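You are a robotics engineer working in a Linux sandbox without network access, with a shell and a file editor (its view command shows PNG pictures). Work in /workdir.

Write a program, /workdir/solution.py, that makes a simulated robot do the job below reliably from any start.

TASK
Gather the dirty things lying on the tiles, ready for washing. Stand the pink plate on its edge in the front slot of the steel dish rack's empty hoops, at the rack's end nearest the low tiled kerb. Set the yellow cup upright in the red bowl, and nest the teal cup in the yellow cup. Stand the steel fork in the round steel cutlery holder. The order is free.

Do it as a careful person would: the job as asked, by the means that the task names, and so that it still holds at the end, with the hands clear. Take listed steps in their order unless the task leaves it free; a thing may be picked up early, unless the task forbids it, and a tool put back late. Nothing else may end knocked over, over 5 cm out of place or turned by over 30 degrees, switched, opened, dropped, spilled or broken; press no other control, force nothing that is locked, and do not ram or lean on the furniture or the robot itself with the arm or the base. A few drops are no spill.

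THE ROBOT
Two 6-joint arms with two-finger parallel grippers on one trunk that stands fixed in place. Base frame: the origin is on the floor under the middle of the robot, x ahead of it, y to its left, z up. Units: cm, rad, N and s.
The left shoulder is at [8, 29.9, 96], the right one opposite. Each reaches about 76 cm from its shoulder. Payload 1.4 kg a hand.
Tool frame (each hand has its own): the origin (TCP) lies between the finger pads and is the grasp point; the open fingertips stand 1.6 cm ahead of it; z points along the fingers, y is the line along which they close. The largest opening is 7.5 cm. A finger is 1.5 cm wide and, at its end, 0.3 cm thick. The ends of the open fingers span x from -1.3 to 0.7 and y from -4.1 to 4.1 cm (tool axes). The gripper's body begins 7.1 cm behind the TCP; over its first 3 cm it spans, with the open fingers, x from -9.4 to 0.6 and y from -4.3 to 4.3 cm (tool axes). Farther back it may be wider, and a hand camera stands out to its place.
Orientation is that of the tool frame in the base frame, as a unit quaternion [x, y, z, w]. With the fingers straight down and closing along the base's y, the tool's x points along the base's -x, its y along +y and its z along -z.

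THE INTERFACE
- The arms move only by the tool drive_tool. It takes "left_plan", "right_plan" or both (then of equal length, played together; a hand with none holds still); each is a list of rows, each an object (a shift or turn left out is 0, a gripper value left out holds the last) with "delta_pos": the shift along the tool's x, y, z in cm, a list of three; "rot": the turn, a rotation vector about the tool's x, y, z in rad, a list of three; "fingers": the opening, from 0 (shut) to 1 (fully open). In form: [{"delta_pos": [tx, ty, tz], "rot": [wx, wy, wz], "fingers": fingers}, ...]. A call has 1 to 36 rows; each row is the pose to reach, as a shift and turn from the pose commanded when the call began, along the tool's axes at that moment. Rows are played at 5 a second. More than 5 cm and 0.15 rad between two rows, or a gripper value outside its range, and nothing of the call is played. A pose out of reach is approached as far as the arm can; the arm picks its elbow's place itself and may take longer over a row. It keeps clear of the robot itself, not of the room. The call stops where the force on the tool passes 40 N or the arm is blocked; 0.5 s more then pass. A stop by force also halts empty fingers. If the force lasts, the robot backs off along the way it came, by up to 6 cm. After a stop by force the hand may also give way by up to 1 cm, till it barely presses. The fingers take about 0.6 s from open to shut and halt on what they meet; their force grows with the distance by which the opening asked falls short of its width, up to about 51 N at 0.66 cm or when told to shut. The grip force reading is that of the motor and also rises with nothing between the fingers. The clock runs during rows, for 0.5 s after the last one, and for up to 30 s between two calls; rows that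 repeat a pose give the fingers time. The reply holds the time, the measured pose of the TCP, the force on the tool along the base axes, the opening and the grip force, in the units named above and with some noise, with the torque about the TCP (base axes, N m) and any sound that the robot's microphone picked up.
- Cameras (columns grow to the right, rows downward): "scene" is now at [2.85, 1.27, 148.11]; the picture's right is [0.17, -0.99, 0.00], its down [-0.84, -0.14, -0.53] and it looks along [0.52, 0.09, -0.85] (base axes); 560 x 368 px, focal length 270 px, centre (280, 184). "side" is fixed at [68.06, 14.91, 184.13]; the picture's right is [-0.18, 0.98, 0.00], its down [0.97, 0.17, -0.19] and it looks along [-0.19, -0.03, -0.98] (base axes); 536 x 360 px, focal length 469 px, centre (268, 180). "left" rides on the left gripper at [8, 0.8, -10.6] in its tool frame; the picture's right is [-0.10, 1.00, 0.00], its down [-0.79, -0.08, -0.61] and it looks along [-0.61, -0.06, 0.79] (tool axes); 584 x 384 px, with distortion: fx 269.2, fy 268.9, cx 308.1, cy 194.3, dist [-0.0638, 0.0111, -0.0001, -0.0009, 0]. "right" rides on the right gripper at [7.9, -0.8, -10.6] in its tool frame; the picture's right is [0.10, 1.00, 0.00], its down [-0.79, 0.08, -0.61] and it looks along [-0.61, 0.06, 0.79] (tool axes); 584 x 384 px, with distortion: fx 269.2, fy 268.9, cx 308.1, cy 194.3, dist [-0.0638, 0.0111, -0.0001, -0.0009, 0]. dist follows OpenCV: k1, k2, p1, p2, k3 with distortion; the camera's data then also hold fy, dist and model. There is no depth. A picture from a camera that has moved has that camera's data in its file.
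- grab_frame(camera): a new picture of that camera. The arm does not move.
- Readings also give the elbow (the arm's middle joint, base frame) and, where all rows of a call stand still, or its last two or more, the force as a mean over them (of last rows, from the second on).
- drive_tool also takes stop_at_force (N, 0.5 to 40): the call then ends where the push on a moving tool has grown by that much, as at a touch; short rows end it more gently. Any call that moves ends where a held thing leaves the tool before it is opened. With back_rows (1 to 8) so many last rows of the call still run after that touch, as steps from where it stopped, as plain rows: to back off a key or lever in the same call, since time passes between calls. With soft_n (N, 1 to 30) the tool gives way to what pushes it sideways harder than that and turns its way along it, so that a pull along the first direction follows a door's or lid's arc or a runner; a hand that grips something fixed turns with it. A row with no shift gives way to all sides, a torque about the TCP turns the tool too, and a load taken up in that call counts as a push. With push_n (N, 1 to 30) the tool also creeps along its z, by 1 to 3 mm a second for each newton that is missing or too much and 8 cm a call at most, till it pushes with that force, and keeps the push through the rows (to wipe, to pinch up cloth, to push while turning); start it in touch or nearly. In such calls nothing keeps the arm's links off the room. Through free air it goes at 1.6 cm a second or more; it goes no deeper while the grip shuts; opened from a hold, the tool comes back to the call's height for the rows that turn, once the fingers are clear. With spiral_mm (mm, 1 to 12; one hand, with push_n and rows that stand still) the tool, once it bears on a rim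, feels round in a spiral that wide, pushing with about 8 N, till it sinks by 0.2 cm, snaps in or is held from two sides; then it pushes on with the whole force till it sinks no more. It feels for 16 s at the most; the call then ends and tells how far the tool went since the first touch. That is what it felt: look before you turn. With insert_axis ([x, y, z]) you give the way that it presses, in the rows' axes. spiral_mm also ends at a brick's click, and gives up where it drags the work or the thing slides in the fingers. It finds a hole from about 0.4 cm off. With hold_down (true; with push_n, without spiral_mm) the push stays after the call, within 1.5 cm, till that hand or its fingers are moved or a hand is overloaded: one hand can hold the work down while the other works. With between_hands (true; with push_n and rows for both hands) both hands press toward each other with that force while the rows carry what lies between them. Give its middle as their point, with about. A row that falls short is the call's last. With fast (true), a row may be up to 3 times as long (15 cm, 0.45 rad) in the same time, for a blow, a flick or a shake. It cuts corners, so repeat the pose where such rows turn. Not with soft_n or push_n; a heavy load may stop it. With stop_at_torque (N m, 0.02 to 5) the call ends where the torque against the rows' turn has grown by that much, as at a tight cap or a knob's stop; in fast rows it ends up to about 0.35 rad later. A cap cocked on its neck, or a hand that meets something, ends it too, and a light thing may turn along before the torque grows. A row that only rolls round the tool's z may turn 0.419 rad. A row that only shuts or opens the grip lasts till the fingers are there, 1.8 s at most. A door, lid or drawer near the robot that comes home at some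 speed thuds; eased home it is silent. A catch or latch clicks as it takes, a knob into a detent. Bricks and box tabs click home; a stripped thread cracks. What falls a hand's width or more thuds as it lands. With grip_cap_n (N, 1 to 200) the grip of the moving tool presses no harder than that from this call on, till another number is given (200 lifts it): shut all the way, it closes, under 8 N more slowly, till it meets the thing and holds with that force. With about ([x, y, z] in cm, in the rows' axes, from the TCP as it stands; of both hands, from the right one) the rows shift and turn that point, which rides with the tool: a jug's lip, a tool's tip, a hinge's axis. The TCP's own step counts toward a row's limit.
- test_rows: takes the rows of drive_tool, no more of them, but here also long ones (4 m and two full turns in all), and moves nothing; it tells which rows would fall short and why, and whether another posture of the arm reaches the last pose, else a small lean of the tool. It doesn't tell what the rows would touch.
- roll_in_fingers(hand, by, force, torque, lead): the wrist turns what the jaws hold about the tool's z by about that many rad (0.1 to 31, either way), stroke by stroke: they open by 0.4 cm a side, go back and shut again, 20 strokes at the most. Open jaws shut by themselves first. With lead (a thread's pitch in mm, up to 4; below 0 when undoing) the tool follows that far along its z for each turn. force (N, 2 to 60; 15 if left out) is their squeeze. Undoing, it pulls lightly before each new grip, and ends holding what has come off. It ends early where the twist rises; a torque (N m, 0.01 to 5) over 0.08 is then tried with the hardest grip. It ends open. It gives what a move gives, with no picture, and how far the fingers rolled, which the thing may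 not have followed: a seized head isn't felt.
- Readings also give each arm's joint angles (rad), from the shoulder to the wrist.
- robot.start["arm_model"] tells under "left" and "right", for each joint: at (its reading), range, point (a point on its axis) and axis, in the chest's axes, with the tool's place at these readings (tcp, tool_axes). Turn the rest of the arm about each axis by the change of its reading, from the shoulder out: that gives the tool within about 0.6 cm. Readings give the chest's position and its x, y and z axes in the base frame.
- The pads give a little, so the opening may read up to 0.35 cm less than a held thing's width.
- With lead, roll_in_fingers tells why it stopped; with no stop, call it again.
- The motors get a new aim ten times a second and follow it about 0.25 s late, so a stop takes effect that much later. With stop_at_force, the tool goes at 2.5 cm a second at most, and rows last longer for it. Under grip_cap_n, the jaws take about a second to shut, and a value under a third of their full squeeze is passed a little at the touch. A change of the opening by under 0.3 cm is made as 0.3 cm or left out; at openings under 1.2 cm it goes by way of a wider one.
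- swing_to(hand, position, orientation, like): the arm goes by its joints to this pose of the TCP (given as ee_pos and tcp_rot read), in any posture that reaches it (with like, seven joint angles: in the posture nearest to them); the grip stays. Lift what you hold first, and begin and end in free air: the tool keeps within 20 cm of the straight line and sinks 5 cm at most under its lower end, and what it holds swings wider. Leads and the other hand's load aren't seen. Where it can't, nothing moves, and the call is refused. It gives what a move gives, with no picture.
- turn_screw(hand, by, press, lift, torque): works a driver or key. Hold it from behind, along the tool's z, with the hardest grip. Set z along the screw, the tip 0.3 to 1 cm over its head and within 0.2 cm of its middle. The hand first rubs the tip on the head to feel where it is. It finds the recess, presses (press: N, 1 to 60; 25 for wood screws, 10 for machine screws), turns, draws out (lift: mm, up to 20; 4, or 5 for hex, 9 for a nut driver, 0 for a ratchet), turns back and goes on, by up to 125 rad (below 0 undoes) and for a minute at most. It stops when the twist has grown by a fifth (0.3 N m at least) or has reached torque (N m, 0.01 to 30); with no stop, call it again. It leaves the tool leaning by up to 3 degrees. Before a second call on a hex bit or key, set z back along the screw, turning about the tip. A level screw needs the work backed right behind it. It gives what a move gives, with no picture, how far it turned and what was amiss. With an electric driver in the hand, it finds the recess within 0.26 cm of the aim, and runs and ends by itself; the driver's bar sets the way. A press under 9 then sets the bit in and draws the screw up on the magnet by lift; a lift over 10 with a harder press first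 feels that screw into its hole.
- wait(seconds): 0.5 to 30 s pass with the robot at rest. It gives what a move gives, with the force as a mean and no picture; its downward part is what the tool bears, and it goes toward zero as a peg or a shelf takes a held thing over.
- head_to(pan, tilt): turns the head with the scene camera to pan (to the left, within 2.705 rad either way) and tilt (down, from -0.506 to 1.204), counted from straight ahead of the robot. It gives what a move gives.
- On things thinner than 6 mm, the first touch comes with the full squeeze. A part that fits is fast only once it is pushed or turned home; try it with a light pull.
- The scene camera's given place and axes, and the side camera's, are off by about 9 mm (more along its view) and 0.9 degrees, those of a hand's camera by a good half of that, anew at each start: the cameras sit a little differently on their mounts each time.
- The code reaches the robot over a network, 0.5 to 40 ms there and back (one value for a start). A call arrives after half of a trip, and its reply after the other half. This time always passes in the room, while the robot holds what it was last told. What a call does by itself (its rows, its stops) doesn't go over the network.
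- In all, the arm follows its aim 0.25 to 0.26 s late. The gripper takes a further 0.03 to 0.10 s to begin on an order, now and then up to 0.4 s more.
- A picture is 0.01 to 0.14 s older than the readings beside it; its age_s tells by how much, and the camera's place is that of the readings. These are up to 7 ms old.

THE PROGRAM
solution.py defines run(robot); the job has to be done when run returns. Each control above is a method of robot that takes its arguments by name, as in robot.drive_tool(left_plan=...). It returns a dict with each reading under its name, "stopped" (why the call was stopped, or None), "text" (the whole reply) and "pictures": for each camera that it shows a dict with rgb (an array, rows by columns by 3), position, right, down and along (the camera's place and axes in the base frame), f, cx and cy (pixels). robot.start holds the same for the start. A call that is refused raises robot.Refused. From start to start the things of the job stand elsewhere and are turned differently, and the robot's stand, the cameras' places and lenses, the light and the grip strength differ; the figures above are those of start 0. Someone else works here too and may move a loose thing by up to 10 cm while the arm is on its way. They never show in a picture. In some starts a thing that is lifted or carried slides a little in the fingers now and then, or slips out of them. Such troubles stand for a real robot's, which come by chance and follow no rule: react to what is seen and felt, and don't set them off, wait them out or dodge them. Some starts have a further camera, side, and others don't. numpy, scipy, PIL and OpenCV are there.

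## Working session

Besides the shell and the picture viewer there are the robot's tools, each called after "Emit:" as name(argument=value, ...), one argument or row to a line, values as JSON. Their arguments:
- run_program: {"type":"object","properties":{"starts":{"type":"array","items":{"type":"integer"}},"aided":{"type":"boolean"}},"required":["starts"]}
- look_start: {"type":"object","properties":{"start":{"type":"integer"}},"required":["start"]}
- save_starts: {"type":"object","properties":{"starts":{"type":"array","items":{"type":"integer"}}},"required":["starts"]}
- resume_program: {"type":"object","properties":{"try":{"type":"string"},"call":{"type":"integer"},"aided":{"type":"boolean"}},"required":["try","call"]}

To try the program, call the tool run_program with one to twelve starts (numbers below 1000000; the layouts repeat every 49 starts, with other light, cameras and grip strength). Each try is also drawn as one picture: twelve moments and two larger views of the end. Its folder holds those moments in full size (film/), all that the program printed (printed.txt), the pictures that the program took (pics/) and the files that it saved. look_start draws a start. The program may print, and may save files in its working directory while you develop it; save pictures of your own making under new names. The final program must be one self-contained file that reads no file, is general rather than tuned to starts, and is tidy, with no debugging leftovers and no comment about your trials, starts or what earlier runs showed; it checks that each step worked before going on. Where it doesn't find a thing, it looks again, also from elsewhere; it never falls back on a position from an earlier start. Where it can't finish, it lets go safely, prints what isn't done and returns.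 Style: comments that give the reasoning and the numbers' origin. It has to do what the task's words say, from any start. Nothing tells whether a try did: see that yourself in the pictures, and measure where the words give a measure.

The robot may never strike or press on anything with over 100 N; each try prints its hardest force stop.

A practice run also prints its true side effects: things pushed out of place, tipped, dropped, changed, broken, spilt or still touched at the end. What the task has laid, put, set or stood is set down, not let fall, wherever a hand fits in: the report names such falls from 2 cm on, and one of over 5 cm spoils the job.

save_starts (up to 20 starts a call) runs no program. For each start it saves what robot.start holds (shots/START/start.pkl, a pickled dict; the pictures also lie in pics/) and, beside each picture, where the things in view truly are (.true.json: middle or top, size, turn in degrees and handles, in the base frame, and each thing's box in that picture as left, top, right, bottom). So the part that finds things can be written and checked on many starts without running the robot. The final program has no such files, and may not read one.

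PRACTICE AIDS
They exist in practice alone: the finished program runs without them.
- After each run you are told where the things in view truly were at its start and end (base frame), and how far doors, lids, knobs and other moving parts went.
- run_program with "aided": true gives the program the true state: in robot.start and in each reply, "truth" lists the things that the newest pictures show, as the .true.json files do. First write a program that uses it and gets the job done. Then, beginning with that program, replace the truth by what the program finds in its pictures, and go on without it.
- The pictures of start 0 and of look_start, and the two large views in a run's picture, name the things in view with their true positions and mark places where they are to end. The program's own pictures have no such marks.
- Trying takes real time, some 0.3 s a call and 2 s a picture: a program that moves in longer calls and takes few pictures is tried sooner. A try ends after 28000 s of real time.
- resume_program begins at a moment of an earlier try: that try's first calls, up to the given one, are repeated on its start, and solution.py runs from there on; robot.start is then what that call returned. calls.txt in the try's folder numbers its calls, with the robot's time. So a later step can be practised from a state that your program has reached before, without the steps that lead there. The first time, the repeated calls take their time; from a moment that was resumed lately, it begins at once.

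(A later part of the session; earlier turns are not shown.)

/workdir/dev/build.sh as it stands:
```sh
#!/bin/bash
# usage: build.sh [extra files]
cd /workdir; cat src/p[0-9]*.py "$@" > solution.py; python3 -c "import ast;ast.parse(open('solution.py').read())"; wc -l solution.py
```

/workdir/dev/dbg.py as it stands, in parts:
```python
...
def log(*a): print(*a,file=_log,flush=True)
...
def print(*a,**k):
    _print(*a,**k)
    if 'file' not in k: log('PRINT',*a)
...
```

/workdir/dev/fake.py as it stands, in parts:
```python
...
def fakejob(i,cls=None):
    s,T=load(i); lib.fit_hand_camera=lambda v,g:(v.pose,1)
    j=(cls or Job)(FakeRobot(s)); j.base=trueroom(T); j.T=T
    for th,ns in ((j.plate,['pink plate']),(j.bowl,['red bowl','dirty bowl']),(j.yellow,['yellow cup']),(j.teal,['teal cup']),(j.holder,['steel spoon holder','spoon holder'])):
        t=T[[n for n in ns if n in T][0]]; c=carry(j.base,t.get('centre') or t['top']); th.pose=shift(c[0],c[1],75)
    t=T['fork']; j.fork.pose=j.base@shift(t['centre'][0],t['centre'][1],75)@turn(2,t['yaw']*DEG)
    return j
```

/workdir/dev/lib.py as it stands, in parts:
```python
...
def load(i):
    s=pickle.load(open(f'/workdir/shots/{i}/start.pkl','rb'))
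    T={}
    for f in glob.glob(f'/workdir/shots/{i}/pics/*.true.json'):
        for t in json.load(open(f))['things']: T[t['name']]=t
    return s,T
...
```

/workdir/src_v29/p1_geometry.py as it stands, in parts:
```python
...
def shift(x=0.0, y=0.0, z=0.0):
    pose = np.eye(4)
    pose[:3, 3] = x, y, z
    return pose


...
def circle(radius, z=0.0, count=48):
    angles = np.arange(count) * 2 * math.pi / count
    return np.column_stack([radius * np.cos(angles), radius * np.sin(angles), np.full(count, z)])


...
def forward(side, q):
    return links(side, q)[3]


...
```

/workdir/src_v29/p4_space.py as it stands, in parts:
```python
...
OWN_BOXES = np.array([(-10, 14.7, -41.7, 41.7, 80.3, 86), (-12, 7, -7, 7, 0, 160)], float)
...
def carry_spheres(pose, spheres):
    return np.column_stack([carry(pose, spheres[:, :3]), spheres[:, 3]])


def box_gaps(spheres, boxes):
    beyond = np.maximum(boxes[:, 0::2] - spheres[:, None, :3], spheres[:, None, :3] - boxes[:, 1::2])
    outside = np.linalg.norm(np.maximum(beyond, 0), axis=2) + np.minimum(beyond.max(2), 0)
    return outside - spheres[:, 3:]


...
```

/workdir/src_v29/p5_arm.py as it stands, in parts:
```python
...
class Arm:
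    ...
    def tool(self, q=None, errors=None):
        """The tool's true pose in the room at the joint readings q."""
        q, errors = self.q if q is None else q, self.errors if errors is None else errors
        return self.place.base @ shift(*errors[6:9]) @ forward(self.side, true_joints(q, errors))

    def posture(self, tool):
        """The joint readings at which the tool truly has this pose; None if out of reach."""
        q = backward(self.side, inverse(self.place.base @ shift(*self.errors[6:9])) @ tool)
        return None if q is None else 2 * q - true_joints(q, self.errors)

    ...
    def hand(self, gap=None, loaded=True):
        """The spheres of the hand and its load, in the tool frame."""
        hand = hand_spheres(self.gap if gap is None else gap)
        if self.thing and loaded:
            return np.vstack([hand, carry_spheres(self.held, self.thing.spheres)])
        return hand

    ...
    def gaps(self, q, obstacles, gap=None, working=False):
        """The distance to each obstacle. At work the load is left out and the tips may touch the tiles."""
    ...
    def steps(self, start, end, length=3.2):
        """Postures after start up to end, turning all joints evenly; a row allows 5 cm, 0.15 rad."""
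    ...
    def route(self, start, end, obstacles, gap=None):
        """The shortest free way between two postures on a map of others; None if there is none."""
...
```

```bash
cd /workdir; cat dev/dbg.py; cat dev/resume.py; cat dev/t_plan.py; cat dev/fake.py
```

```text
# ---- experiment helpers ----
import pickle, time, traceback
np.set_printoptions(precision=2,suppress=True,linewidth=170)
_log=open('log.txt','w'); _views=[]
def log(*a): print(*a,file=_log,flush=True)
_print=print
def print(*a,**k):
    _print(*a,**k)
    if 'file' not in k: log('PRINT',*a)
def desc(P):
    return f"{P[:3,3]} z-axis {P[:3,2]} tilt {math.degrees(math.acos(max(-1,min(1,P[2,2])))):.1f}"
def _save(name,v,T,gap,place):
    d=dict(v.__dict__); d.pop('grey'); d.pop('hsv')
    with open('views.pkl','ab') as f: pickle.dump((name,d,T,gap,{t.name:t.pose for t in place.things},[(a.thing and a.thing.name,a.held,a.tool()) for a in place.arms]),f)
    _views.append(name); return len(_views)-1
_look=Arm.look
def _look2(self):
    v=_look(self); k=_save(self.name,v,self.tool(),self.gap,self.place); log('  look',k,self.name,'sd %.2f'%self.unsureness(self.q)); return v
Arm.look=_look2
_ov=Workplace.overview
def _ov2(self):
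    v=_ov(self); log('  overview',_save('scene',v,None,None,self)); return v
Workplace.overview=_ov2
def _notes(r): return [l for l in r['text'].split('\n') if any(w in l.lower() for w in('reach','sound','heard','thud','micro','left the'))] or ''
_play=Arm.play
def _play2(self,path,*a,**k):
    goal=self.tool(path[-1]); n=len(path)
    try: _play(self,path,*a,**k)
    finally:
        r=self.place.reading; T=self.tool()
        log(f"   t={r['t']:.1f} {self.name} {n} rows at",T[:3,3],'err',T[:3,3]-goal[:3,3],'%.1f deg'%(apart(T,goal)[1]/DEG),'F',np.array(r[self.name+'_force']),'gap',self.gap,r[self.name+'_grasp_force'],'slack %.2f'%slack(self.q),r['stopped'] or '',_notes(r))
Arm.play=_play2
_fing=Arm.fingers
def _fing2(self,gap,**k):
    _fing(self,gap,**k); r=self.place.reading; log(f"   t={r['t']:.1f} fingers",gap,'->',self.gap,r[self.name+'_grasp_force'],self.tool()[:3,3],'F',np.array(r[self.name+'_force']),r['stopped'] or '',_notes(r))
Arm.fingers=_fing2
def _wrap(cls,name,after=None):
    f=getattr(cls,name)
    def g(self,*a,**k):
        t0=time.process_time(); log(f'>{name}',*[getattr(x,'name','') for x in a])
        try: r=f(self,*a,**k)
        except Trouble as t: log(f'!{name}:',t); raise
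        if after: after(self,r,*a)
        if time.process_time()-t0>3: log(f'<{name} cpu {time.process_time()-t0:.0f}s')
        return r
    setattr(cls,name,g)
def _sv(self,r):
    for t in self.things: log('    ',t.name,None if t.pose is None else (t.pose[:3,3].round(1).tolist(),round(math.atan2(t.pose[1,0],t.pose[0,0])/DEG),round(math.acos(min(1,t.pose[2,2]))/DEG)),'PLACED' if t in self.placed else '')
_wrap(Workplace,'survey',_sv); _wrap(Arm,'back_out')
for _n in 'look_at move_fork sweep_fork slide move_cup draw_plate tip_up set_yellow nest_teal rack_plate stand_fork reach_for lift let_go recover'.split(): _wrap(Job,_n)
_wrap(Job,'refit',lambda s,r,v,t:log('     ->',t.pose[:3,3],round(math.atan2(t.pose[1,0],t.pose[0,0])/DEG)))
_wrap(Job,'look_in_hand',lambda s,r,a:log('     held',untwist(a.held)[:3],a.held[:3,2],a.held[:3,0]))
_run=run
_last={}
_NAMES=('pink plate','red bowl','yellow cup','teal cup','fork','steel spoon holder')
def tlog(job,*names,r=None):
    r=r or job.robot.grab_frame(camera='side')
    for t in r.get('truth',[]):
        if t['name'] in (names or _NAMES) and 'centre' in t:
            c=carry(job.base,t['centre']); key=(*np.round(c*2),t.get('tilt'))
            if names or _last.get(t['name'])!=key:
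                _last[t['name']]=key
                est=''
                for a in job.arms:
                    if a.thing and a.thing.name==t['name']:
                        P=a.tool()@a.held; est=f'  IN HAND est-true {carry(P,getattr(a.thing,"middle",(0,0,1.1)))-c} est tilt {math.acos(P[2,2])/DEG:.0f}'
                log('      TRUE',t['name'],c,'tilt',t.get('tilt'),'yaw %.0f'%(t.get('yaw',0)+math.atan2(job.base[1,0],job.base[0,0])/DEG),t.get('foot_top_z'),est)
_init=Workplace.__init__
class _Spy:
    def __init__(s,robot,job): s.r=robot; s.job=job
    def __getattr__(s,n): return getattr(s.r,n)
    def grab_frame(s,camera):
        r=s.r.grab_frame(camera=camera)
        if s.job.base is not None and camera!='side': tlog(s.job,r=r)
        return r
def _init2(self,robot): _init(self,_Spy(robot,self))
Workplace.__init__=_init2
def run(robot):
    try: _run(robot)
    except BaseException: log(traceback.format_exc()); raise


# ---- resuming ----
_run_dbg=run
class _Res:
    def __init__(s,r):
        s.r=r; s.start=dict(r.wait(seconds=0.5)); s.start['pictures']={c:r.grab_frame(camera=c)['pictures'][c] for c in('scene','left','right')}
    def __getattr__(s,n): return getattr(s.r,n)
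def run(robot): _run_dbg(_Res(robot))
from fake import *
import lib
def look(self):
    _,slope,prior=self.camera(self.q); self.doubt=self.doubt-self.doubt@slope.T@np.linalg.solve(prior+PICTURE_NOISE,slope@self.doubt); self.place.looks+=1
Job.check_fork=lambda s:(s.look_at(s.holder.pose[:2,3]),s.placed.add(s.fork)); Arm.look=look; Job.refit=lambda s,v,t:None; Job.look_in_hand=lambda s,a:None; Job.overview=lambda s:None; Job.see=lambda s,v,t:None; Job.close=lambda s,a,g:(a.fingers(g.widths[0]),True)[1]
_e=easiest; OUT=[]
def e(o,t):
    o=list(o); r=_e(o,t); fn=sys._getframe(1).f_code.co_name
    if isinstance(r[0],Arm): OUT.append(f'{t.name[:4] if fn=="set_cup" else fn} {r[0].name[0]} {min(x[0] for x in o):.1f}'+(f' l{r[2]/DEG:.0f} s{r[3]/DEG:.0f}' if fn=='rack_plate' else '')+(f' x{carry(r[1].hold,(0,0,1.5))[0]:.0f} f{np.sign(r[1].hold[0,0]):+.0f} t{math.asin(r[1].hold[0,2])/DEG:.0f} s{math.asin(r[1].hold[1,0])/DEG:.0f}' if t.name=='fork' and fn!='slide' else ''))
    return r
lib.easiest=e
def go(i,seed=0):
    j=fakejob(i); OUT.clear(); j.looks=0; t0=time.time(); [a.rise() for a in j.arms]
    if seed:
        rng=np.random.default_rng(seed*100+i); th=j.things[rng.integers(6)]
        for _ in range(200):
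            a=rng.uniform(0,6.3); P=shift(*rng.uniform(5,10)*np.array([math.cos(a),math.sin(a)]))@th.pose; pts=carry(P,th.points)
            if -56<P[0,3] and pts[:,0].max()<-13 and pts[:,1].max()<23 and np.linalg.norm(pts[:,:2]-(-36,-63),axis=1).min()>16 and all(np.linalg.norm(pts[:,:2]-o.pose[:2,3],axis=1).min()>getattr(o,'radius',1)+1 and np.linalg.norm(P[:2,3]-o.pose[:2,3])>6 for o in j.things if o is not th): OUT.append(f'[{th.name} {P[:2,3].round()}]'); th.pose=P; break
    if os.environ.get('FORK'):
        j.yellow.pose=j.goal(j.yellow); j.teal.pose=j.goal(j.teal); j.plate.pose=j.goal(j.plate)
    for st,th in ((j.set_yellow,j.yellow),(j.nest_teal,j.teal),(j.rack_plate,j.plate),(j.stand_fork,j.fork))[3*bool(os.environ.get('FORK')):]:
      for rep in range(4):
        try:
            j.searching=True
            for a in j.arms: j.park(a)
            j.searching=False; j.fork_may_stand=False
            st()
            if th in j.placed or th is not j.fork and j.in_place(th,th.pose): j.placed.add(th); break
        except Trouble as t:
            import traceback
            OUT.append(f'!!{th.name}: {str(t)[:40]} @'+'/'.join(f'{f.name}:{f.lineno}' for f in traceback.extract_tb(t.__traceback__)[1:-1]))
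            try: j.recover()
            except Trouble as t: OUT.append(f'!!!{t}')
            break
    try:
        j.searching=True
        for a in j.arms: j.park(a)
    except Trouble as t: OUT.append(f'!!!{t}')
    return f'{i} '+' | '.join(OUT)+f' rows {j.robot.rows} looks {j.looks} {time.time()-t0:.0f}s'
if __name__=='__main__':
    from multiprocessing import Pool
    seed=int(sys.argv[1]); L=[int(a) for a in sys.argv[2:]] or range(40)
    with Pool(2) as p:
        for r in p.starmap(go,[(i,seed) for i in L]): print(r)
from lib import *
import lib
class FakeRobot:
    """ideal kinematic robot"""
    class Refused(Exception): pass
    def __init__(s,st): s.start=st; s.r=dict(st); s.rows=0; s.calls=0
    def drive_tool(s,left_plan=None,right_plan=None,**k):
        h,sd,rows=('left',1,left_plan) if left_plan else ('right',-1,right_plan)
        T=forward(sd,np.delete(s.r[h+'_joint angles'],2)); prev=T; s.r=dict(s.r); s.calls+=1
        for r in rows:
            P=T@twist(np.r_[r.get('delta_pos',[0]*3),r.get('rot',[0]*3)]); d=apart(P,prev); assert d[0]<5 and d[1]<.15,d; prev=P; s.rows+=1
            if 'fingers' in r: s.r[h+'_finger_gap']=max(.7,7.5*r['fingers']); s.r[h+'_grasp_force']=20
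        s.r[h+'_joint angles']=np.insert(backward(sd,P),2,0); s.r['stopped']=None; s.r['text']=''
        return s.r
    def head_to(s,**k): return s.r
def fakejob(i,cls=None):
    s,T=load(i); lib.fit_hand_camera=lambda v,g:(v.pose,1)
    j=(cls or Job)(FakeRobot(s)); j.base=trueroom(T); j.T=T
    for th,ns in ((j.plate,['pink plate']),(j.bowl,['red bowl','dirty bowl']),(j.yellow,['yellow cup']),(j.teal,['teal cup']),(j.holder,['steel spoon holder','spoon holder'])):
        t=T[[n for n in ns if n in T][0]]; c=carry(j.base,t.get('centre') or t['top']); th.pose=shift(c[0],c[1],75)
    t=T['fork']; j.fork.pose=j.base@shift(t['centre'][0],t['centre'][1],75)@turn(2,t['yaw']*DEG)
    return j
```

```bash
cd /workdir; cat >> dev/dbg.py <<'EOF'
_route=Arm.route
def _route2(self,start,end,obstacles,gap=None):
    r=_route(self,start,end,obstacles,gap)
    if r is None:
        p=self.place; robot,reading=p.robot,p.reading
        p.robot=None; p.reading={k:v for k,v in reading.items() if k!='pictures'}
        d=dict(name=self.name,start=start,end=end,obstacles=obstacles,gap=gap,base=p.base,reading=p.reading,errors=self.errors,shy=self.shyness,thing=self.thing and self.thing.name,held=self.held,poses={t.name:t.pose for t in p.things})
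        with open('noway.pkl','ab') as f: pickle.dump(d,f)
        p.robot,p.reading=robot,reading
        log('NOWAY start',self.gaps(start,obstacles,gap).round(1),'end',self.gaps(end,obstacles,gap).round(1))
    return r
Arm.route=_route2
EOF
dev/build.sh dev/dbg.py
```

```text
2120 solution.py
```

Emit:
run_program(
  starts=[181,183],
  aided=true,
)

```text
start 181: the program ran to its end; ended at 359 s after 179 calls; force stops 0; side effects: none; picture: runs/032_start181/film.png
truly, at the start (base frame, cm): pink plate middle [53.7, -37.0, 76.7], turned 146.0 degrees; left front plate slot top [68.7, -59.9, 84.5], turned -132.0 degrees; yellow cup middle [41.7, -53.1, 79.0], turned -132.0 degrees; dirty bowl top [39.7, -16.6, 76.0], turned 62.0 degrees; teal cup middle [23.5, -50.9, 79.0], turned 147.0 degrees; dirty cup top [41.7, -53.1, 75.6], turned -132.0 degrees; fork middle [9.2, -46.7, 76.1], turned -121.0 degrees; spoon holder top [22.4, -66.5, 75.4], turned 140.0 degrees; red bowl middle [39.7, -16.6, 78.2], turned 62.0 degrees; steel spoon holder middle [22.4, -66.5, 80.8], turned 140.0 degrees; blue scouring sponge middle [35.9, -72.2, 75.9]
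truly, at the end (base frame, cm): pink plate middle [68.8, -60.4, 95.2], turned -139.0 degrees; left front plate slot top [68.7, -59.9, 84.5], turned -132.0 degrees; yellow cup middle [39.9, -16.8, 80.0], turned -158.0 degrees; dirty bowl top [39.7, -16.6, 76.0], turned 62.0 degrees; teal cup middle [39.9, -16.8, 84.5], turned -107.0 degrees; dirty cup top [39.9, -16.8, 76.6], turned -158.0 degrees; fork middle [21.7, -68.7, 82.7], turned -111.0 degrees; spoon holder top [22.4, -66.6, 75.4], turned 141.0 degrees; steel spoon holder middle [22.4, -66.6, 80.8], turned 141.0 degrees; steel wok turner middle [9.0, -85.2, 85.1], turned 160.0 degrees; blue scouring sponge middle [35.9, -72.2, 75.9]; big wash pot middle [-0.1, -82.1, 81.3], turned -145.0 degrees
fork: the right arm has no free way
fork: the right arm has no free way
clearing up: the right arm was stopped: stopped in row 5 (right hand): the held thing left the tool; the commanded pose is now the measured one
All four things are in their places.

start 183: the program ran to its end; ended at 217 s after 124 calls; force stops 0; side effects: none; picture: runs/032_start183/film.png
truly, at the start (base frame, cm): pink plate middle [49.2, 11.8, 76.7], turned 7.0 degrees; left front plate slot top [74.7, 6.3, 84.5], turned -91.0 degrees; yellow cup middle [49.9, -6.5, 79.0], turned -91.0 degrees; dirty bowl top [26.2, 16.8, 76.0], turned -100.0 degrees; teal cup middle [36.3, -7.3, 79.0], turned -57.0 degrees; dirty cup top [49.9, -6.5, 75.6], turned -91.0 degrees; fork middle [26.5, -26.5, 76.1], turned -12.0 degrees; spoon holder top [44.6, -23.6, 75.4], turned 178.0 degrees; red bowl middle [26.2, 16.8, 78.2], turned -100.0 degrees; steel spoon holder middle [44.6, -23.6, 80.8], turned 178.0 degrees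; blue scouring sponge middle [58.2, -24.6, 75.9]
truly, at the end (base frame, cm): pink plate middle [76.0, 6.1, 94.6], turned 94.0 degrees; left front plate slot top [74.7, 6.3, 84.5], turned -91.0 degrees; yellow cup middle [26.6, 17.4, 80.0], turned -4.0 degrees; dirty bowl top [26.2, 16.8, 76.0], turned -100.0 degrees; teal cup middle [26.6, 17.4, 85.0], turned -120.0 degrees; dirty cup top [26.6, 17.4, 76.6], turned -4.0 degrees; fork middle [46.1, -24.7, 83.3], turned 141.0 degrees; spoon holder top [44.7, -23.6, 75.4], turned 178.0 degrees; steel spoon holder middle [44.7, -23.6, 80.8], turned 178.0 degrees; steel wok turner middle [46.5, -52.2, 85.1], turned -159.0 degrees; red bowl middle [26.2, 16.8, 78.2], turned -100.0 degrees; big wash pot middle [37.6, -55.8, 81.3], turned -104.0 degrees; blue scouring sponge middle [58.2, -24.6, 75.9]
yellow cup: the right arm is held off the robot's own body
All four things are in their places.
```

```bash
cd /workdir; grep -n -A75 -m1 ">stand_fork" runs/032_start181/log.txt | cut -c1-260; grep -n -B14 -A14 "PRINT yellow" runs/032_start183/log.txt | cut -c1-220
```

```text
208:>stand_fork
209->move_fork   
210->reach_for right fork 
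211-   t=251.5 right 9 rows at [-52.97 -29.96  84.25] err [ 0.13 -0.01  0.61] 0.9 deg F [0.4 0.  2.1] gap 4.49 0.0 slack 0.68  
212-  look 32 right sd 0.14
213->refit  fork
214-     -> [-52.82 -30.9   74.99] -79
215-   t=253.4 right 6 rows at [-52.6  -32.87  79.1 ] err [-0.22  0.38 -0.15] 1.1 deg F [0.6 2.7 2.2] gap 4.49 0.1 slack 0.77  
216-   t=254.1 right 1 rows at [-52.21 -33.39  79.2 ] err [ 0.17 -0.14 -0.05] 0.5 deg F [0.4 3.4 0.7] gap 4.49 0.1 slack 0.79  
217-   t=255.4 right 4 rows at [-52.19 -33.64  77.13] err [ 0.19 -0.39  1.08] 0.6 deg F [-0.4  1.2 11.8] gap 4.49 0.0 slack 0.78  
218-   t=256.4 right 2 rows at [-52.19 -33.63  77.07] err [ 0.19 -0.38  1.02] 0.1 deg F [-2.3 -2.9 22.2] gap 4.49 0.1 slack 0.79  
219-   t=258.9 fingers 0 -> 2.15 23.0 [-52.34 -33.47  77.06] F [-3.2 -4.3 20.4]  
220->lift right fork 
221-   t=260.4 right 5 rows at [-52.71 -32.61  79.42] err [-0.37  0.86 -2.63] 0.4 deg F [ 0.4 -1.2 -3.6] gap 2.15 21.3 slack 0.78  
222-NOWAY start [ 1.9 80.  44.2 26.7 31.2 19.1 27.9 50.3 31.7 44.1 27.4 56.2 51.6 50.5 37.  71.  14.5  5.4  2.7 25.  29.5 29.2 45.7 12.2 33.6 -0.6 10.7] end [ 3.  75.5 73.4 56.  61.3 46.4 50.8 25.7 27.  29.2 19.  42.2 37.  36.4 32.5 66.5 34.1 35.5 27.6  5.2  5
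223-!move_fork: the right arm has no free way
224-!stand_fork: the right arm has no free way
225-PRINT fork: the right arm has no free way
226->recover
227-   t=266.3 right 5 rows at [-52.5  -32.82  84.43] err [ 0.21 -0.21  0.  ] 0.5 deg F [-0.2 -0.3 -2. ] gap 2.11 22.1 slack 0.63  
228-   t=267.3 right 2 rows at [-52.22 -33.58  81.71] err [ 0.12 -0.11  0.65] 0.6 deg F [1.3 1.  2.2] gap 2.08 20.9 slack 0.74  
229-   t=269.2 right 7 rows at [-52.43 -33.51  77.39] err [-0.09 -0.04  0.63] 0.2 deg F [-1.4  0.8  9.8] gap 2.05 21.7 slack 0.80  
230-   t=269.9 right 1 rows at [-52.36 -33.49  77.36] err [-0.01 -0.01  0.61] 0.7 deg F [-2.5 -0.4 11.6] gap 2.05 21.5 slack 0.81  
231->let_go right 
232-   t=271.0 fingers 4.65 -> 4.62 0.1 [-51.99 -33.45  77.16] F [-0.1 -0.5 11.3]  
233->back_out
234-   t=272.8 right 6 rows at [-52.18 -34.66  81.41] err [-0.38  0.5  -1.51] 1.5 deg F [ 1.6  1.5 -2.8] gap 4.65 0.2 slack 0.71  
235-   t=273.7 right 2 rows at [-51.92 -35.23  82.89] err [-0.12 -0.07 -0.02] 0.7 deg F [ 0.2 -2.7 -3.4] gap 4.65 0.1 slack 0.66  
236->survey
237-   t=276.0 right 9 rows at [-48.19 -28.67 101.82] err [-0.01 -0.   -0.06] 0.4 deg F [-0.6  0.6 -2.6] gap 4.65 0.0 slack 0.09  
238-      TRUE fork [-52.04 -31.68  76.1 ] tilt 0 yaw -79 [75.0, 77.2] 
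239-  overview 33
240->look_at  
241-   t=279.9 right 13 rows at [-40.69 -39.5  105.83] err [-0.22  0.24  0.38] 0.6 deg F [-0.4  4.  -5.1] gap 4.65 0.0 slack 0.22  
242-  look 34 right sd 0.11
243-   t=285.0 right 13 rows at [-47.76 -29.07 101.89] err [ 0.42 -0.38  0.  ] 0.9 deg F [ 0.2 -3.3  1.4] gap 4.65 0.1 slack 0.10  
244-     red bowl ([-50.9, 12.2, 75.1], 12, 0) 
245-     teal cup ([-50.0, 12.4, 80.5], -2, 0) PLACED
246-     yellow cup ([-50.9, 12.2, 76.0], 0, 0) PLACED
247-     pink plate ([1.3, -0.7, 95.7], -113, 90) PLACED
248-     cutlery holder ([-29.4, -36.0, 75.0], 0, 0) 
249-     fork ([-53.0, -30.3, 75.0], -78, 0) 
250->stand_fork
251->move_fork   
252->reach_for right fork 
253-   t=289.6 right 9 rows at [-53.5  -29.84  83.96] err [-0.35 -0.07  0.31] 0.8 deg F [1.8 0.3 2.9] gap 4.65 0.0 slack 0.69  
254-  look 35 right sd 0.12
255->refit  fork
256-     -> [-53.07 -30.61  74.99] -79
257-   t=291.4 right 5 rows at [-52.78 -32.44  79.14] err [-0.18  0.52 -0.11] 1.1 deg F [0.6 2.5 1.1] gap 4.65 0.1 slack 0.76  
258-   t=292.1 right 1 rows at [-52.5  -33.11  79.21] err [ 0.11 -0.16 -0.04] 0.5 deg F [2.1 1.5 0.3] gap 4.65 0.1 slack 0.78  
259-   t=293.4 right 4 rows at [-52.42 -33.28  77.12] err [ 0.19 -0.32  1.07] 0.3 deg F [ 1.   1.4 11.5] gap 4.65 0.1 slack 0.77  
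260-   t=294.3 right 2 rows at [-52.44 -33.28  77.04] err [ 0.17 -0.33  1.  ] 0.2 deg F [-1.1 -3.  21.7] gap 4.62 0.2 slack 0.77  
261-   t=297.2 fingers 0 -> 2.08 20.1 [-52.72 -33.16  77.05] F [-3.2 -3.6 20.2]  
262->lift right fork 
263-   t=298.8 right 5 rows at [-52.97 -32.5   79.57] err [-0.26  0.66 -2.49] 0.5 deg F [-0.5 -0.6 -3.2] gap 2.08 23.0 slack 0.76  
264-NOWAY start [ 2.  80.3 44.4 26.9 31.4 19.2 28.1 50.4 32.  44.3 27.6 56.4 51.9 50.8 37.3 71.3 14.9  5.7  3.2 24.9 29.5 29.1 45.9 12.6 33.9 -0.7 10.5] end [ 3.  75.5 73.4 56.  61.3 46.4 50.8 25.8 27.  29.2 19.  42.1 37.  36.4 32.5 66.5 34.1 35.5 27.6  5.2  5
265-!move_fork: the right arm has no free way
266-!stand_fork: the right arm has no free way
267-PRINT fork: the right arm has no free way
268->recover
269-   t=304.7 right 5 rows at [-52.92 -32.43  84.61] err [0.05 0.07 0.05] 0.4 deg F [-0.9 -1.   1.2] gap 0.07 0.0 slack 0.62 stopped in row 5 (right hand): the held thing left the tool; the commanded pose is now the measured one ['stopped in row 5 (right hand
270-PRINT clearing up: the right arm was stopped: stopped in row 5 (right hand): the held thing left the tool; the commanded pose is now the measured one
271->let_go right 
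272-   t=305.8 fingers 2.57 -> 2.61 0.0 [-52.97 -32.49  84.61] F [-0.3 -0.5  0.1]  
273->back_out
274-   t=307.3 right 5 rows at [-52.6  -33.82  90.03] err [ 0.03  0.26 -0.35] 0.9 deg F [ 1.1  0.4 -1.9] gap 2.61 0.1 slack 0.38  
275->survey
276-   t=309.7 right 9 rows at [-48.26 -28.74 101.84] err [-0.09 -0.06 -0.02] 0.6 deg F [-0.9 -0.3 -2.5] gap 2.61 0.1 slack 0.09  
277-      TRUE fork [-46.6  -30.38  75.2 ] tilt 175 yaw -57 [73.2, 77.2] 
278-  overview 36
279->look_at  
280-   t=313.5 right 13 rows at [-40.5  -39.32 105.91] err [-0.23  0.45  0.46] 0.6 deg F [ 0.2  4.  -4.2] gap 2.61 0.1 slack 0.21  
281-  look 37 right sd 0.10
282-   t=318.5 right 13 rows at [-47.62 -29.25 101.79] err [ 0.56 -0.56 -0.07] 0.8 deg F [ 0.1 -4.4  1.5] gap 2.61 0.0 slack 0.10  
283-     red bowl ([-50.9, 12.2, 75.1], 9, 0) 
10-  overview 0
11-     red bowl ([-48.7, 9.5, 75.0], 0, 0) 
12-     teal cup ([-38.3, -14.3, 75.0], 18, 0) 
13-     yellow cup ([-24.5, -13.3, 75.0], -1, 0) 
14-     pink plate ([-25.8, 4.9, 75.0], 1, 0) 
15-     cutlery holder ([-29.4, -30.4, 75.0], 0, 0) 
16-     fork ([-47.0, -33.8, 75.0], -13, 0) 
17->set_yellow
18-   t=13.9 right 22 rows at [-34.59 -14.11  90.17] err [-0.17 -0.16  0.26] 0.9 deg F [-4.9 -5.1 -1.2] gap 7.5 0.0 slack 0.38  
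19-  look 1 right sd 0.28
20-   t=15.7 right 4 rows at [-30.1   -7.86  90.18] err [0.23 0.02 0.27] 0.9 deg F [-8.4 -8.2 -3.1] gap 7.5 0.0 slack 0.17  
21-  look 2 right sd 0.23
22-   t=19.0 right 14 rows at [-49.78 -29.09  93.02] err [1.98 0.95 2.58] 8.3 deg F [2.  1.6 3.8] gap 7.5 0.0 slack 0.59  ["right hand out of reach, approached as far as the arm can: row 13 (row 13: the arm would meet th
23-!set_yellow: the right arm is held off the robot's own body
24:PRINT yellow cup: the right arm is held off the robot's own body
25->recover
26->survey
27-   t=22.0 right 12 rows at [-49.94 -47.01 101.85] err [-0.45  0.3  -0.52] 0.6 deg F [-2.3  2.6 -3.2] gap 7.5 0.1 slack 0.10  
28-  overview 3
29->look_at  
30-   t=25.7 right 15 rows at [-38.77 -16.11  95.53] err [ 0.06 -0.36  0.05] 0.7 deg F [-5.6 -4.8 -3.1] gap 7.5 0.1 slack 0.24  
31-  look 4 right sd 0.18
32-   t=28.3 right 10 rows at [-26.63 -20.3   96.87] err [ 0.15 -0.05 -0.73] 1.1 deg F [-0.8  0.4 -1.5] gap 7.5 0.1 slack 0.46  
33-  look 5 right sd 0.19
34-   t=32.7 right 13 rows at [-48.04 -30.72 102.77] err [0.39 0.1  0.56] 1.6 deg F [2.4 2.  1.9] gap 7.5 0.0 slack 0.08  
35-     red bowl ([-48.7, 9.5, 75.0], 0, 0) 
36-     teal cup ([-38.3, -14.3, 75.0], 22, 0) 
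37-     yellow cup ([-24.5, -13.3, 75.0], 1, 0) 
38-     pink plate ([-25.9, 4.9, 75.0], 1, 0) 
```

```bash
cd /workdir/dev; cat lib.py | head -20; cat > t_noway.py <<'EOF'
from fake import *
import pickle
def jobs(run):
    f=open(f'../runs/{run}/noway.pkl','rb')
    while True:
        try: d=pickle.load(f)
        except EOFError: return
        j=fakejob(0); j.base=d['base']; j.reading=d['reading']; j.searching=False
        a=[a for a in j.arms if a.name==d['name']][0]; a.errors=d['errors']; a.shyness=d['shy']; a.held=d['held']
        for t in j.things:
            t.pose=d['poses'][t.name]
            if t.name==d['thing']: a.thing=t
        yield j,a,d
if __name__=='__main__':
  for j,a,d in jobs(sys.argv[1]):
    s,e,o,g=d['start'],d['end'],d['obstacles'],d['gap']
    print('shy',a.shyness); print(a.gaps(s,o,g).round(1)); print(a.gaps(e,o,g).round(1)); print(s,e); print(a.tool(s)[:3,3],a.tool(e)[:3,3])
    h=a.hand(g); H=carry_spheres(forward(a.side,s),h); G=box_gaps(H,OWN_BOXES).min(1)-np.where(h[:,3]<2,1.9,.7)
    for k in np.argsort(G)[:5]: print(k,len(h),H[k],G[k])
    for aside in circle(9,2,24):
        q=a.posture(shift(*aside)@a.tool(s))
        print(aside,[ (round(a.gaps(p,o,g)[-2],1),round(a.gaps(p,o,g)[:-2].min(),1)) for p in a.steps(s,q)] if q is not None else None)
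    t0=time.time(); r=a.route(s,e,o,g); print(r and len(r),time.time()-t0)
EOF
OMP_NUM_THREADS=1 timeout 200 python3 t_noway.py 032_start181
```

```text
import sys,pickle,glob,json,time,os
sys.path.insert(0,'/workdir/dev')
for f in sorted(glob.glob('/workdir/'+os.environ.get('SRC','src')+'/p[0-9]*.py')): exec(compile(open(f).read(),f,'exec'))
np.set_printoptions(precision=2,suppress=True,linewidth=170)
def load(i):
    s=pickle.load(open(f'/workdir/shots/{i}/start.pkl','rb'))
    T={}
    for f in glob.glob(f'/workdir/shots/{i}/pics/*.true.json'):
        for t in json.load(open(f))['things']: T[t['name']]=t
    return s,T
def trueroom(T):
    t=T['left front plate slot']; return inverse(shift(t['top'][0],t['top'][1])@turn(2,math.radians(t['yaw']+90)))
_C=None
def regview(i,cam='scene'):
    global _C
    if _C is None: _C=pickle.load(open('/workdir/dev/cams.pkl','rb'))
    s,T=load(i); c=_C[(i,cam)]; G=shift(*c.t); G[:3,:3]=c.R
    return View(s['pictures'][cam]).at(G)
def views(run):
    out=[]; f=open(glob.glob(f'/workdir/runs/{run}*/views.pkl')[0],'rb')
shy 0.0
[ 1.9 80.  44.2 26.7 31.2 19.1 27.9 50.3 31.7 44.1 27.4 56.2 51.6 50.5 37.  71.  14.5  5.4  2.7 25.  29.5 29.2 45.7 12.2 33.6 -0.6 10.7]
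[ 3.  75.5 73.4 56.  61.3 46.4 50.8 25.7 27.  29.2 19.  42.2 37.  36.4 32.5 66.5 34.1 35.5 27.6  5.2  5.5  7.6 29.1 13.1 21.3  8.2 15.7]
[-1.71  0.38  2.28  0.7   1.47  0.4 ] [ 0.07  0.2   2.44  0.53  1.82 -1.27]
[-52.71 -32.61  79.42] [-45.19  -9.93  80.65]
35 43 [ 11.24 -42.18  77.83   1.2 ] -0.5784266925986177
34 43 [ 12.37 -40.34  77.63   1.2 ] -0.42923040392263645
36 43 [ 10.1  -44.03  78.09   1.2 ] 0.11350392000126375
37 43 [  8.96 -45.88  78.41   1.2 ] 1.4847125796861511
38 43 [  7.83 -47.73  78.69   1.2 ] 3.137927083533174
[9. 0. 2.] [(np.float64(-0.9), np.float64(2.0)), (np.float64(-0.4), np.float64(1.9)), (np.float64(1.4), np.float64(2.2)), (np.float64(3.5), np.float64(2.7))]
[8.69 2.33 2.  ] [(np.float64(-0.9), np.float64(2.3)), (np.float64(-0.6), np.float64(2.6)), (np.float64(1.3), np.float64(3.2)), (np.float64(3.6), np.float64(3.7))]
[7.79 4.5  2.  ] [(np.float64(-0.9), np.float64(2.3)), (np.float64(-0.5), np.float64(2.8)), (np.float64(1.0), np.float64(3.3)), (np.float64(3.1), np.float64(3.9))]
[6.36 6.36 2.  ] [(np.float64(-1.0), np.float64(2.3)), (np.float64(-1.0), np.float64(2.8)), (np.float64(0.4), np.float64(3.3)), (np.float64(2.1), np.float64(3.9))]
[4.5  7.79 2.  ] [(np.float64(-1.1), np.float64(2.4)), (np.float64(-1.3), np.float64(2.9)), (np.float64(-0.6), np.float64(3.4)), (np.float64(0.5), np.float64(3.9))]
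[2.33 8.69 2.  ] [(np.float64(-1.2), np.float64(2.5)), (np.float64(-2.0), np.float64(3.0)), (np.float64(-2.1), np.float64(3.5)), (np.float64(-1.5), np.float64(3.9))]
[0. 9. 2.] [(np.float64(-1.3), np.float64(2.5)), (np.float64(-2.2), np.float64(3.1)), (np.float64(-2.9), np.float64(3.5)), (np.float64(-3.5), np.float64(3.9))]
[-2.33  8.69  2.  ] [(np.float64(-1.9), np.float64(2.8)), (np.float64(-2.9), np.float64(3.5)), (np.float64(-3.5), np.float64(3.9))]
[-4.5   7.79  2.  ] [(np.float64(-1.9), np.float64(2.9)), (np.float64(-2.9), np.float64(3.6)), (np.float64(-3.8), np.float64(3.9))]
[-6.36  6.36  2.  ] [(np.float64(-1.9), np.float64(2.9)), (np.float64(-3.1), np.float64(3.5)), (np.float64(-4.0), np.float64(3.9))]
[-7.79  4.5   2.  ] [(np.float64(-1.6), np.float64(2.6)), (np.float64(-2.5), np.float64(3.1)), (np.float64(-3.2), np.float64(3.6)), (np.float64(-3.6), np.float64(3.9))]
[-8.69  2.33  2.  ] [(np.float64(-1.4), np.float64(2.5)), (np.float64(-2.2), np.float64(3.0)), (np.float64(-2.8), np.float64(3.5)), (np.float64(-3.4), np.float64(3.9))]
[-9.  0.  2.] [(np.float64(-1.1), np.float64(2.4)), (np.float64(-1.9), np.float64(2.9)), (np.float64(-2.7), np.float64(3.4)), (np.float64(-3.3), np.float64(3.9))]
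[-8.69 -2.33  2.  ] [(np.float64(-1.1), np.float64(2.4)), (np.float64(-1.7), np.float64(2.9)), (np.float64(-2.3), np.float64(3.4)), (np.float64(-3.2), np.float64(3.9))]
[-7.79 -4.5   2.  ] [(np.float64(-1.0), np.float64(2.3)), (np.float64(-1.5), np.float64(2.8)), (np.float64(-2.0), np.float64(2.9)), (np.float64(-2.7), np.float64(3.3))]
[-6.36 -6.36  2.  ] [(np.float64(-0.9), np.float64(2.3)), (np.float64(-1.3), np.float64(2.8)), (np.float64(-1.8), np.float64(2.2)), (np.float64(-2.4), np.float64(2.2))]
[-4.5  -7.79  2.  ] [(np.float64(-0.9), np.float64(2.2)), (np.float64(-1.3), np.float64(2.2)), (np.float64(-1.5), np.float64(1.8)), (np.float64(-1.7), np.float64(1.8))]
[-2.33 -8.69  2.  ] [(np.float64(-1.0), np.float64(1.7)), (np.float64(-0.5), np.float64(1.7)), (np.float64(0.4), np.float64(1.8))]
[-0. -9.  2.] [(np.float64(-0.8), np.float64(1.4)), (np.float64(0.5), np.float64(1.3)), (np.float64(2.2), np.float64(0.6))]
[ 2.33 -8.69  2.  ] [(np.float64(-0.8), np.float64(1.5)), (np.float64(0.2), np.float64(1.1)), (np.float64(1.8), np.float64(1.2)), (np.float64(3.5), np.float64(-0.8))]
[ 4.5  -7.79  2.  ] [(np.float64(-0.7), np.float64(1.4)), (np.float64(0.5), np.float64(1.0)), (np.float64(2.4), np.float64(0.9)), (np.float64(4.3), np.float64(-1.2))]
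[ 6.36 -6.36  2.  ] [(np.float64(-0.7), np.float64(1.5)), (np.float64(0.6), np.float64(1.1)), (np.float64(2.5), np.float64(1.2)), (np.float64(4.5), np.float64(-0.7))]
[ 7.79 -4.5   2.  ] [(np.float64(-0.5), np.float64(1.3)), (np.float64(1.6), np.float64(1.3)), (np.float64(4.1), np.float64(0.6))]
[ 8.69 -2.33  2.  ] [(np.float64(-0.7), np.float64(1.6)), (np.float64(1.1), np.float64(1.5)), (np.float64(3.7), np.float64(2.1))]
None 4.022885322570801
shy 0.0
[ 2.  80.3 44.4 26.9 31.4 19.2 28.1 50.4 32.  44.3 27.6 56.4 51.9 50.8 37.3 71.3 14.9  5.7  3.2 24.9 29.5 29.1 45.9 12.6 33.9 -0.7 10.5]
[ 3.  75.5 73.4 56.  61.3 46.4 50.8 25.8 27.  29.2 19.  42.1 37.  36.4 32.5 66.5 34.1 35.5 27.6  5.2  5.6  7.6 29.  13.2 21.3  8.3 15.7]
[-1.72  0.36  2.29  0.7   1.47  0.39] [ 0.07  0.2   2.44  0.53  1.82 -1.27]
[-52.97 -32.5   79.57] [-45.19  -9.93  80.65]
35 43 [ 11.08 -41.96  77.89   1.2 ] -0.6758301795705803
34 43 [ 12.21 -40.11  77.67   1.2 ] -0.46991772795124676
36 43 [  9.95 -43.81  78.18   1.2 ] -0.10641720341585681
37 43 [  8.82 -45.66  78.53   1.2 ] 1.238806924654424
38 43 [  7.7  -47.51  78.82   1.2 ] 2.8938970900294954
[9. 0. 2.] [(np.float64(-1.0), np.float64(2.5)), (np.float64(-0.6), np.float64(2.3)), (np.float64(1.1), np.float64(2.6)), (np.float64(3.2), np.float64(3.1))]
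[8.69 2.33 2.  ] [(np.float64(-0.9), np.float64(2.5)), (np.float64(-0.8), np.float64(2.9)), (np.float64(1.0), np.float64(3.5)), (np.float64(3.3), np.float64(4.0))]
[7.79 4.5  2.  ] [(np.float64(-0.9), np.float64(2.5)), (np.float64(-0.8), np.float64(2.9)), (np.float64(0.8), np.float64(3.5)), (np.float64(2.9), np.float64(4.0))]
[6.36 6.36 2.  ] [(np.float64(-1.1), np.float64(2.5)), (np.float64(-1.2), np.float64(3.0)), (np.float64(0.1), np.float64(3.5)), (np.float64(1.9), np.float64(4.0))]
[4.5  7.79 2.  ] [(np.float64(-1.2), np.float64(2.5)), (np.float64(-1.5), np.float64(3.0)), (np.float64(-0.8), np.float64(3.5)), (np.float64(0.3), np.float64(4.0))]
[2.33 8.69 2.  ] [(np.float64(-1.3), np.float64(2.6)), (np.float64(-2.1), np.float64(3.1)), (np.float64(-2.4), np.float64(3.6)), (np.float64(-1.8), np.float64(4.0))]
[0. 9. 2.] [(np.float64(-1.5), np.float64(2.7)), (np.float64(-2.3), np.float64(3.3)), (np.float64(-3.1), np.float64(3.7)), (np.float64(-3.7), np.float64(4.0))]
[-2.33  8.69  2.  ] [(np.float64(-2.0), np.float64(3.0)), (np.float64(-3.0), np.float64(3.7)), (np.float64(-3.6), np.float64(4.0))]
[-4.5   7.79  2.  ] [(np.float64(-2.0), np.float64(3.1)), (np.float64(-3.1), np.float64(3.7)), (np.float64(-4.0), np.float64(4.0))]
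[-6.36  6.36  2.  ] [(np.float64(-2.0), np.float64(3.0)), (np.float64(-3.3), np.float64(3.7)), (np.float64(-4.2), np.float64(4.0))]
[-7.79  4.5   2.  ] [(np.float64(-1.7), np.float64(2.7)), (np.float64(-2.6), np.float64(3.3)), (np.float64(-3.3), np.float64(3.7)), (np.float64(-3.8), np.float64(4.0))]
[-8.69  2.33  2.  ] [(np.float64(-1.5), np.float64(2.6)), (np.float64(-2.4), np.float64(3.2)), (np.float64(-2.9), np.float64(3.6)), (np.float64(-3.6), np.float64(4.0))]
[-9.  0.  2.] [(np.float64(-1.3), np.float64(2.5)), (np.float64(-2.0), np.float64(3.0)), (np.float64(-2.8), np.float64(3.5)), (np.float64(-3.5), np.float64(4.0))]
[-8.69 -2.33  2.  ] [(np.float64(-1.1), np.float64(2.5)), (np.float64(-1.8), np.float64(3.0)), (np.float64(-2.4), np.float64(3.5)), (np.float64(-3.3), np.float64(4.0))]
[-7.79 -4.5   2.  ] [(np.float64(-1.1), np.float64(2.5)), (np.float64(-1.6), np.float64(2.9)), (np.float64(-2.1), np.float64(3.3)), (np.float64(-2.9), np.float64(3.7))]
[-6.36 -6.36  2.  ] [(np.float64(-1.0), np.float64(2.5)), (np.float64(-1.4), np.float64(2.9)), (np.float64(-1.9), np.float64(2.6)), (np.float64(-2.4), np.float64(2.6))]
[-4.5  -7.79  2.  ] [(np.float64(-0.9), np.float64(2.5)), (np.float64(-1.4), np.float64(2.7)), (np.float64(-1.7), np.float64(2.2)), (np.float64(-1.9), np.float64(2.1))]
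[-2.33 -8.69  2.  ] [(np.float64(-1.1), np.float64(2.2)), (np.float64(-0.7), np.float64(2.1)), (np.float64(0.1), np.float64(2.1))]
[-0. -9.  2.] [(np.float64(-0.9), np.float64(1.9)), (np.float64(0.2), np.float64(1.7)), (np.float64(1.9), np.float64(0.9))]
[ 2.33 -8.69  2.  ] [(np.float64(-0.9), np.float64(1.9)), (np.float64(-0.0), np.float64(1.5)), (np.float64(1.6), np.float64(1.5)), (np.float64(3.3), np.float64(-0.5))]
[ 4.5  -7.79  2.  ] [(np.float64(-0.9), np.float64(1.9)), (np.float64(0.3), np.float64(1.4)), (np.float64(2.1), np.float64(1.2)), (np.float64(4.1), np.float64(-0.9))]
[ 6.36 -6.36  2.  ] [(np.float64(-0.9), np.float64(1.9)), (np.float64(0.4), np.float64(1.4)), (np.float64(2.3), np.float64(1.5)), (np.float64(4.3), np.float64(-0.5))]
[ 7.79 -4.5   2.  ] [(np.float64(-0.7), np.float64(1.8)), (np.float64(1.4), np.float64(1.6)), (np.float64(3.9), np.float64(0.8))]
[ 8.69 -2.33  2.  ] [(np.float64(-0.8), np.float64(2.0)), (np.float64(0.8), np.float64(1.9)), (np.float64(3.4), np.float64(2.4))]
None 3.8217718601226807
```

```bash
cd /workdir/dev; cat ed.py; python3 - <<'EOF'
from ed import *
f='p5_arm.py'
import inspect
print(inspect.getsource(sub))
EOF
```

```text
def sub(f,a,b,n=1):
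    f='/workdir/src/'+f; s=open(f).read(); assert s.count(a)>=1,(f,a); open(f,'w').write(s.replace(a,b,n))
def span(f,a,b,new):
    f='/workdir/src/'+f; s=open(f).read(); i=s.index(a); j=len(s) if b is None else s.index(b,i+1); open(f,'w').write(s[:i]+new+s[j:])
def sub(f,a,b,n=1):
    f='/workdir/src/'+f; s=open(f).read(); assert s.count(a)>=1,(f,a); open(f,'w').write(s.replace(a,b,n))
```

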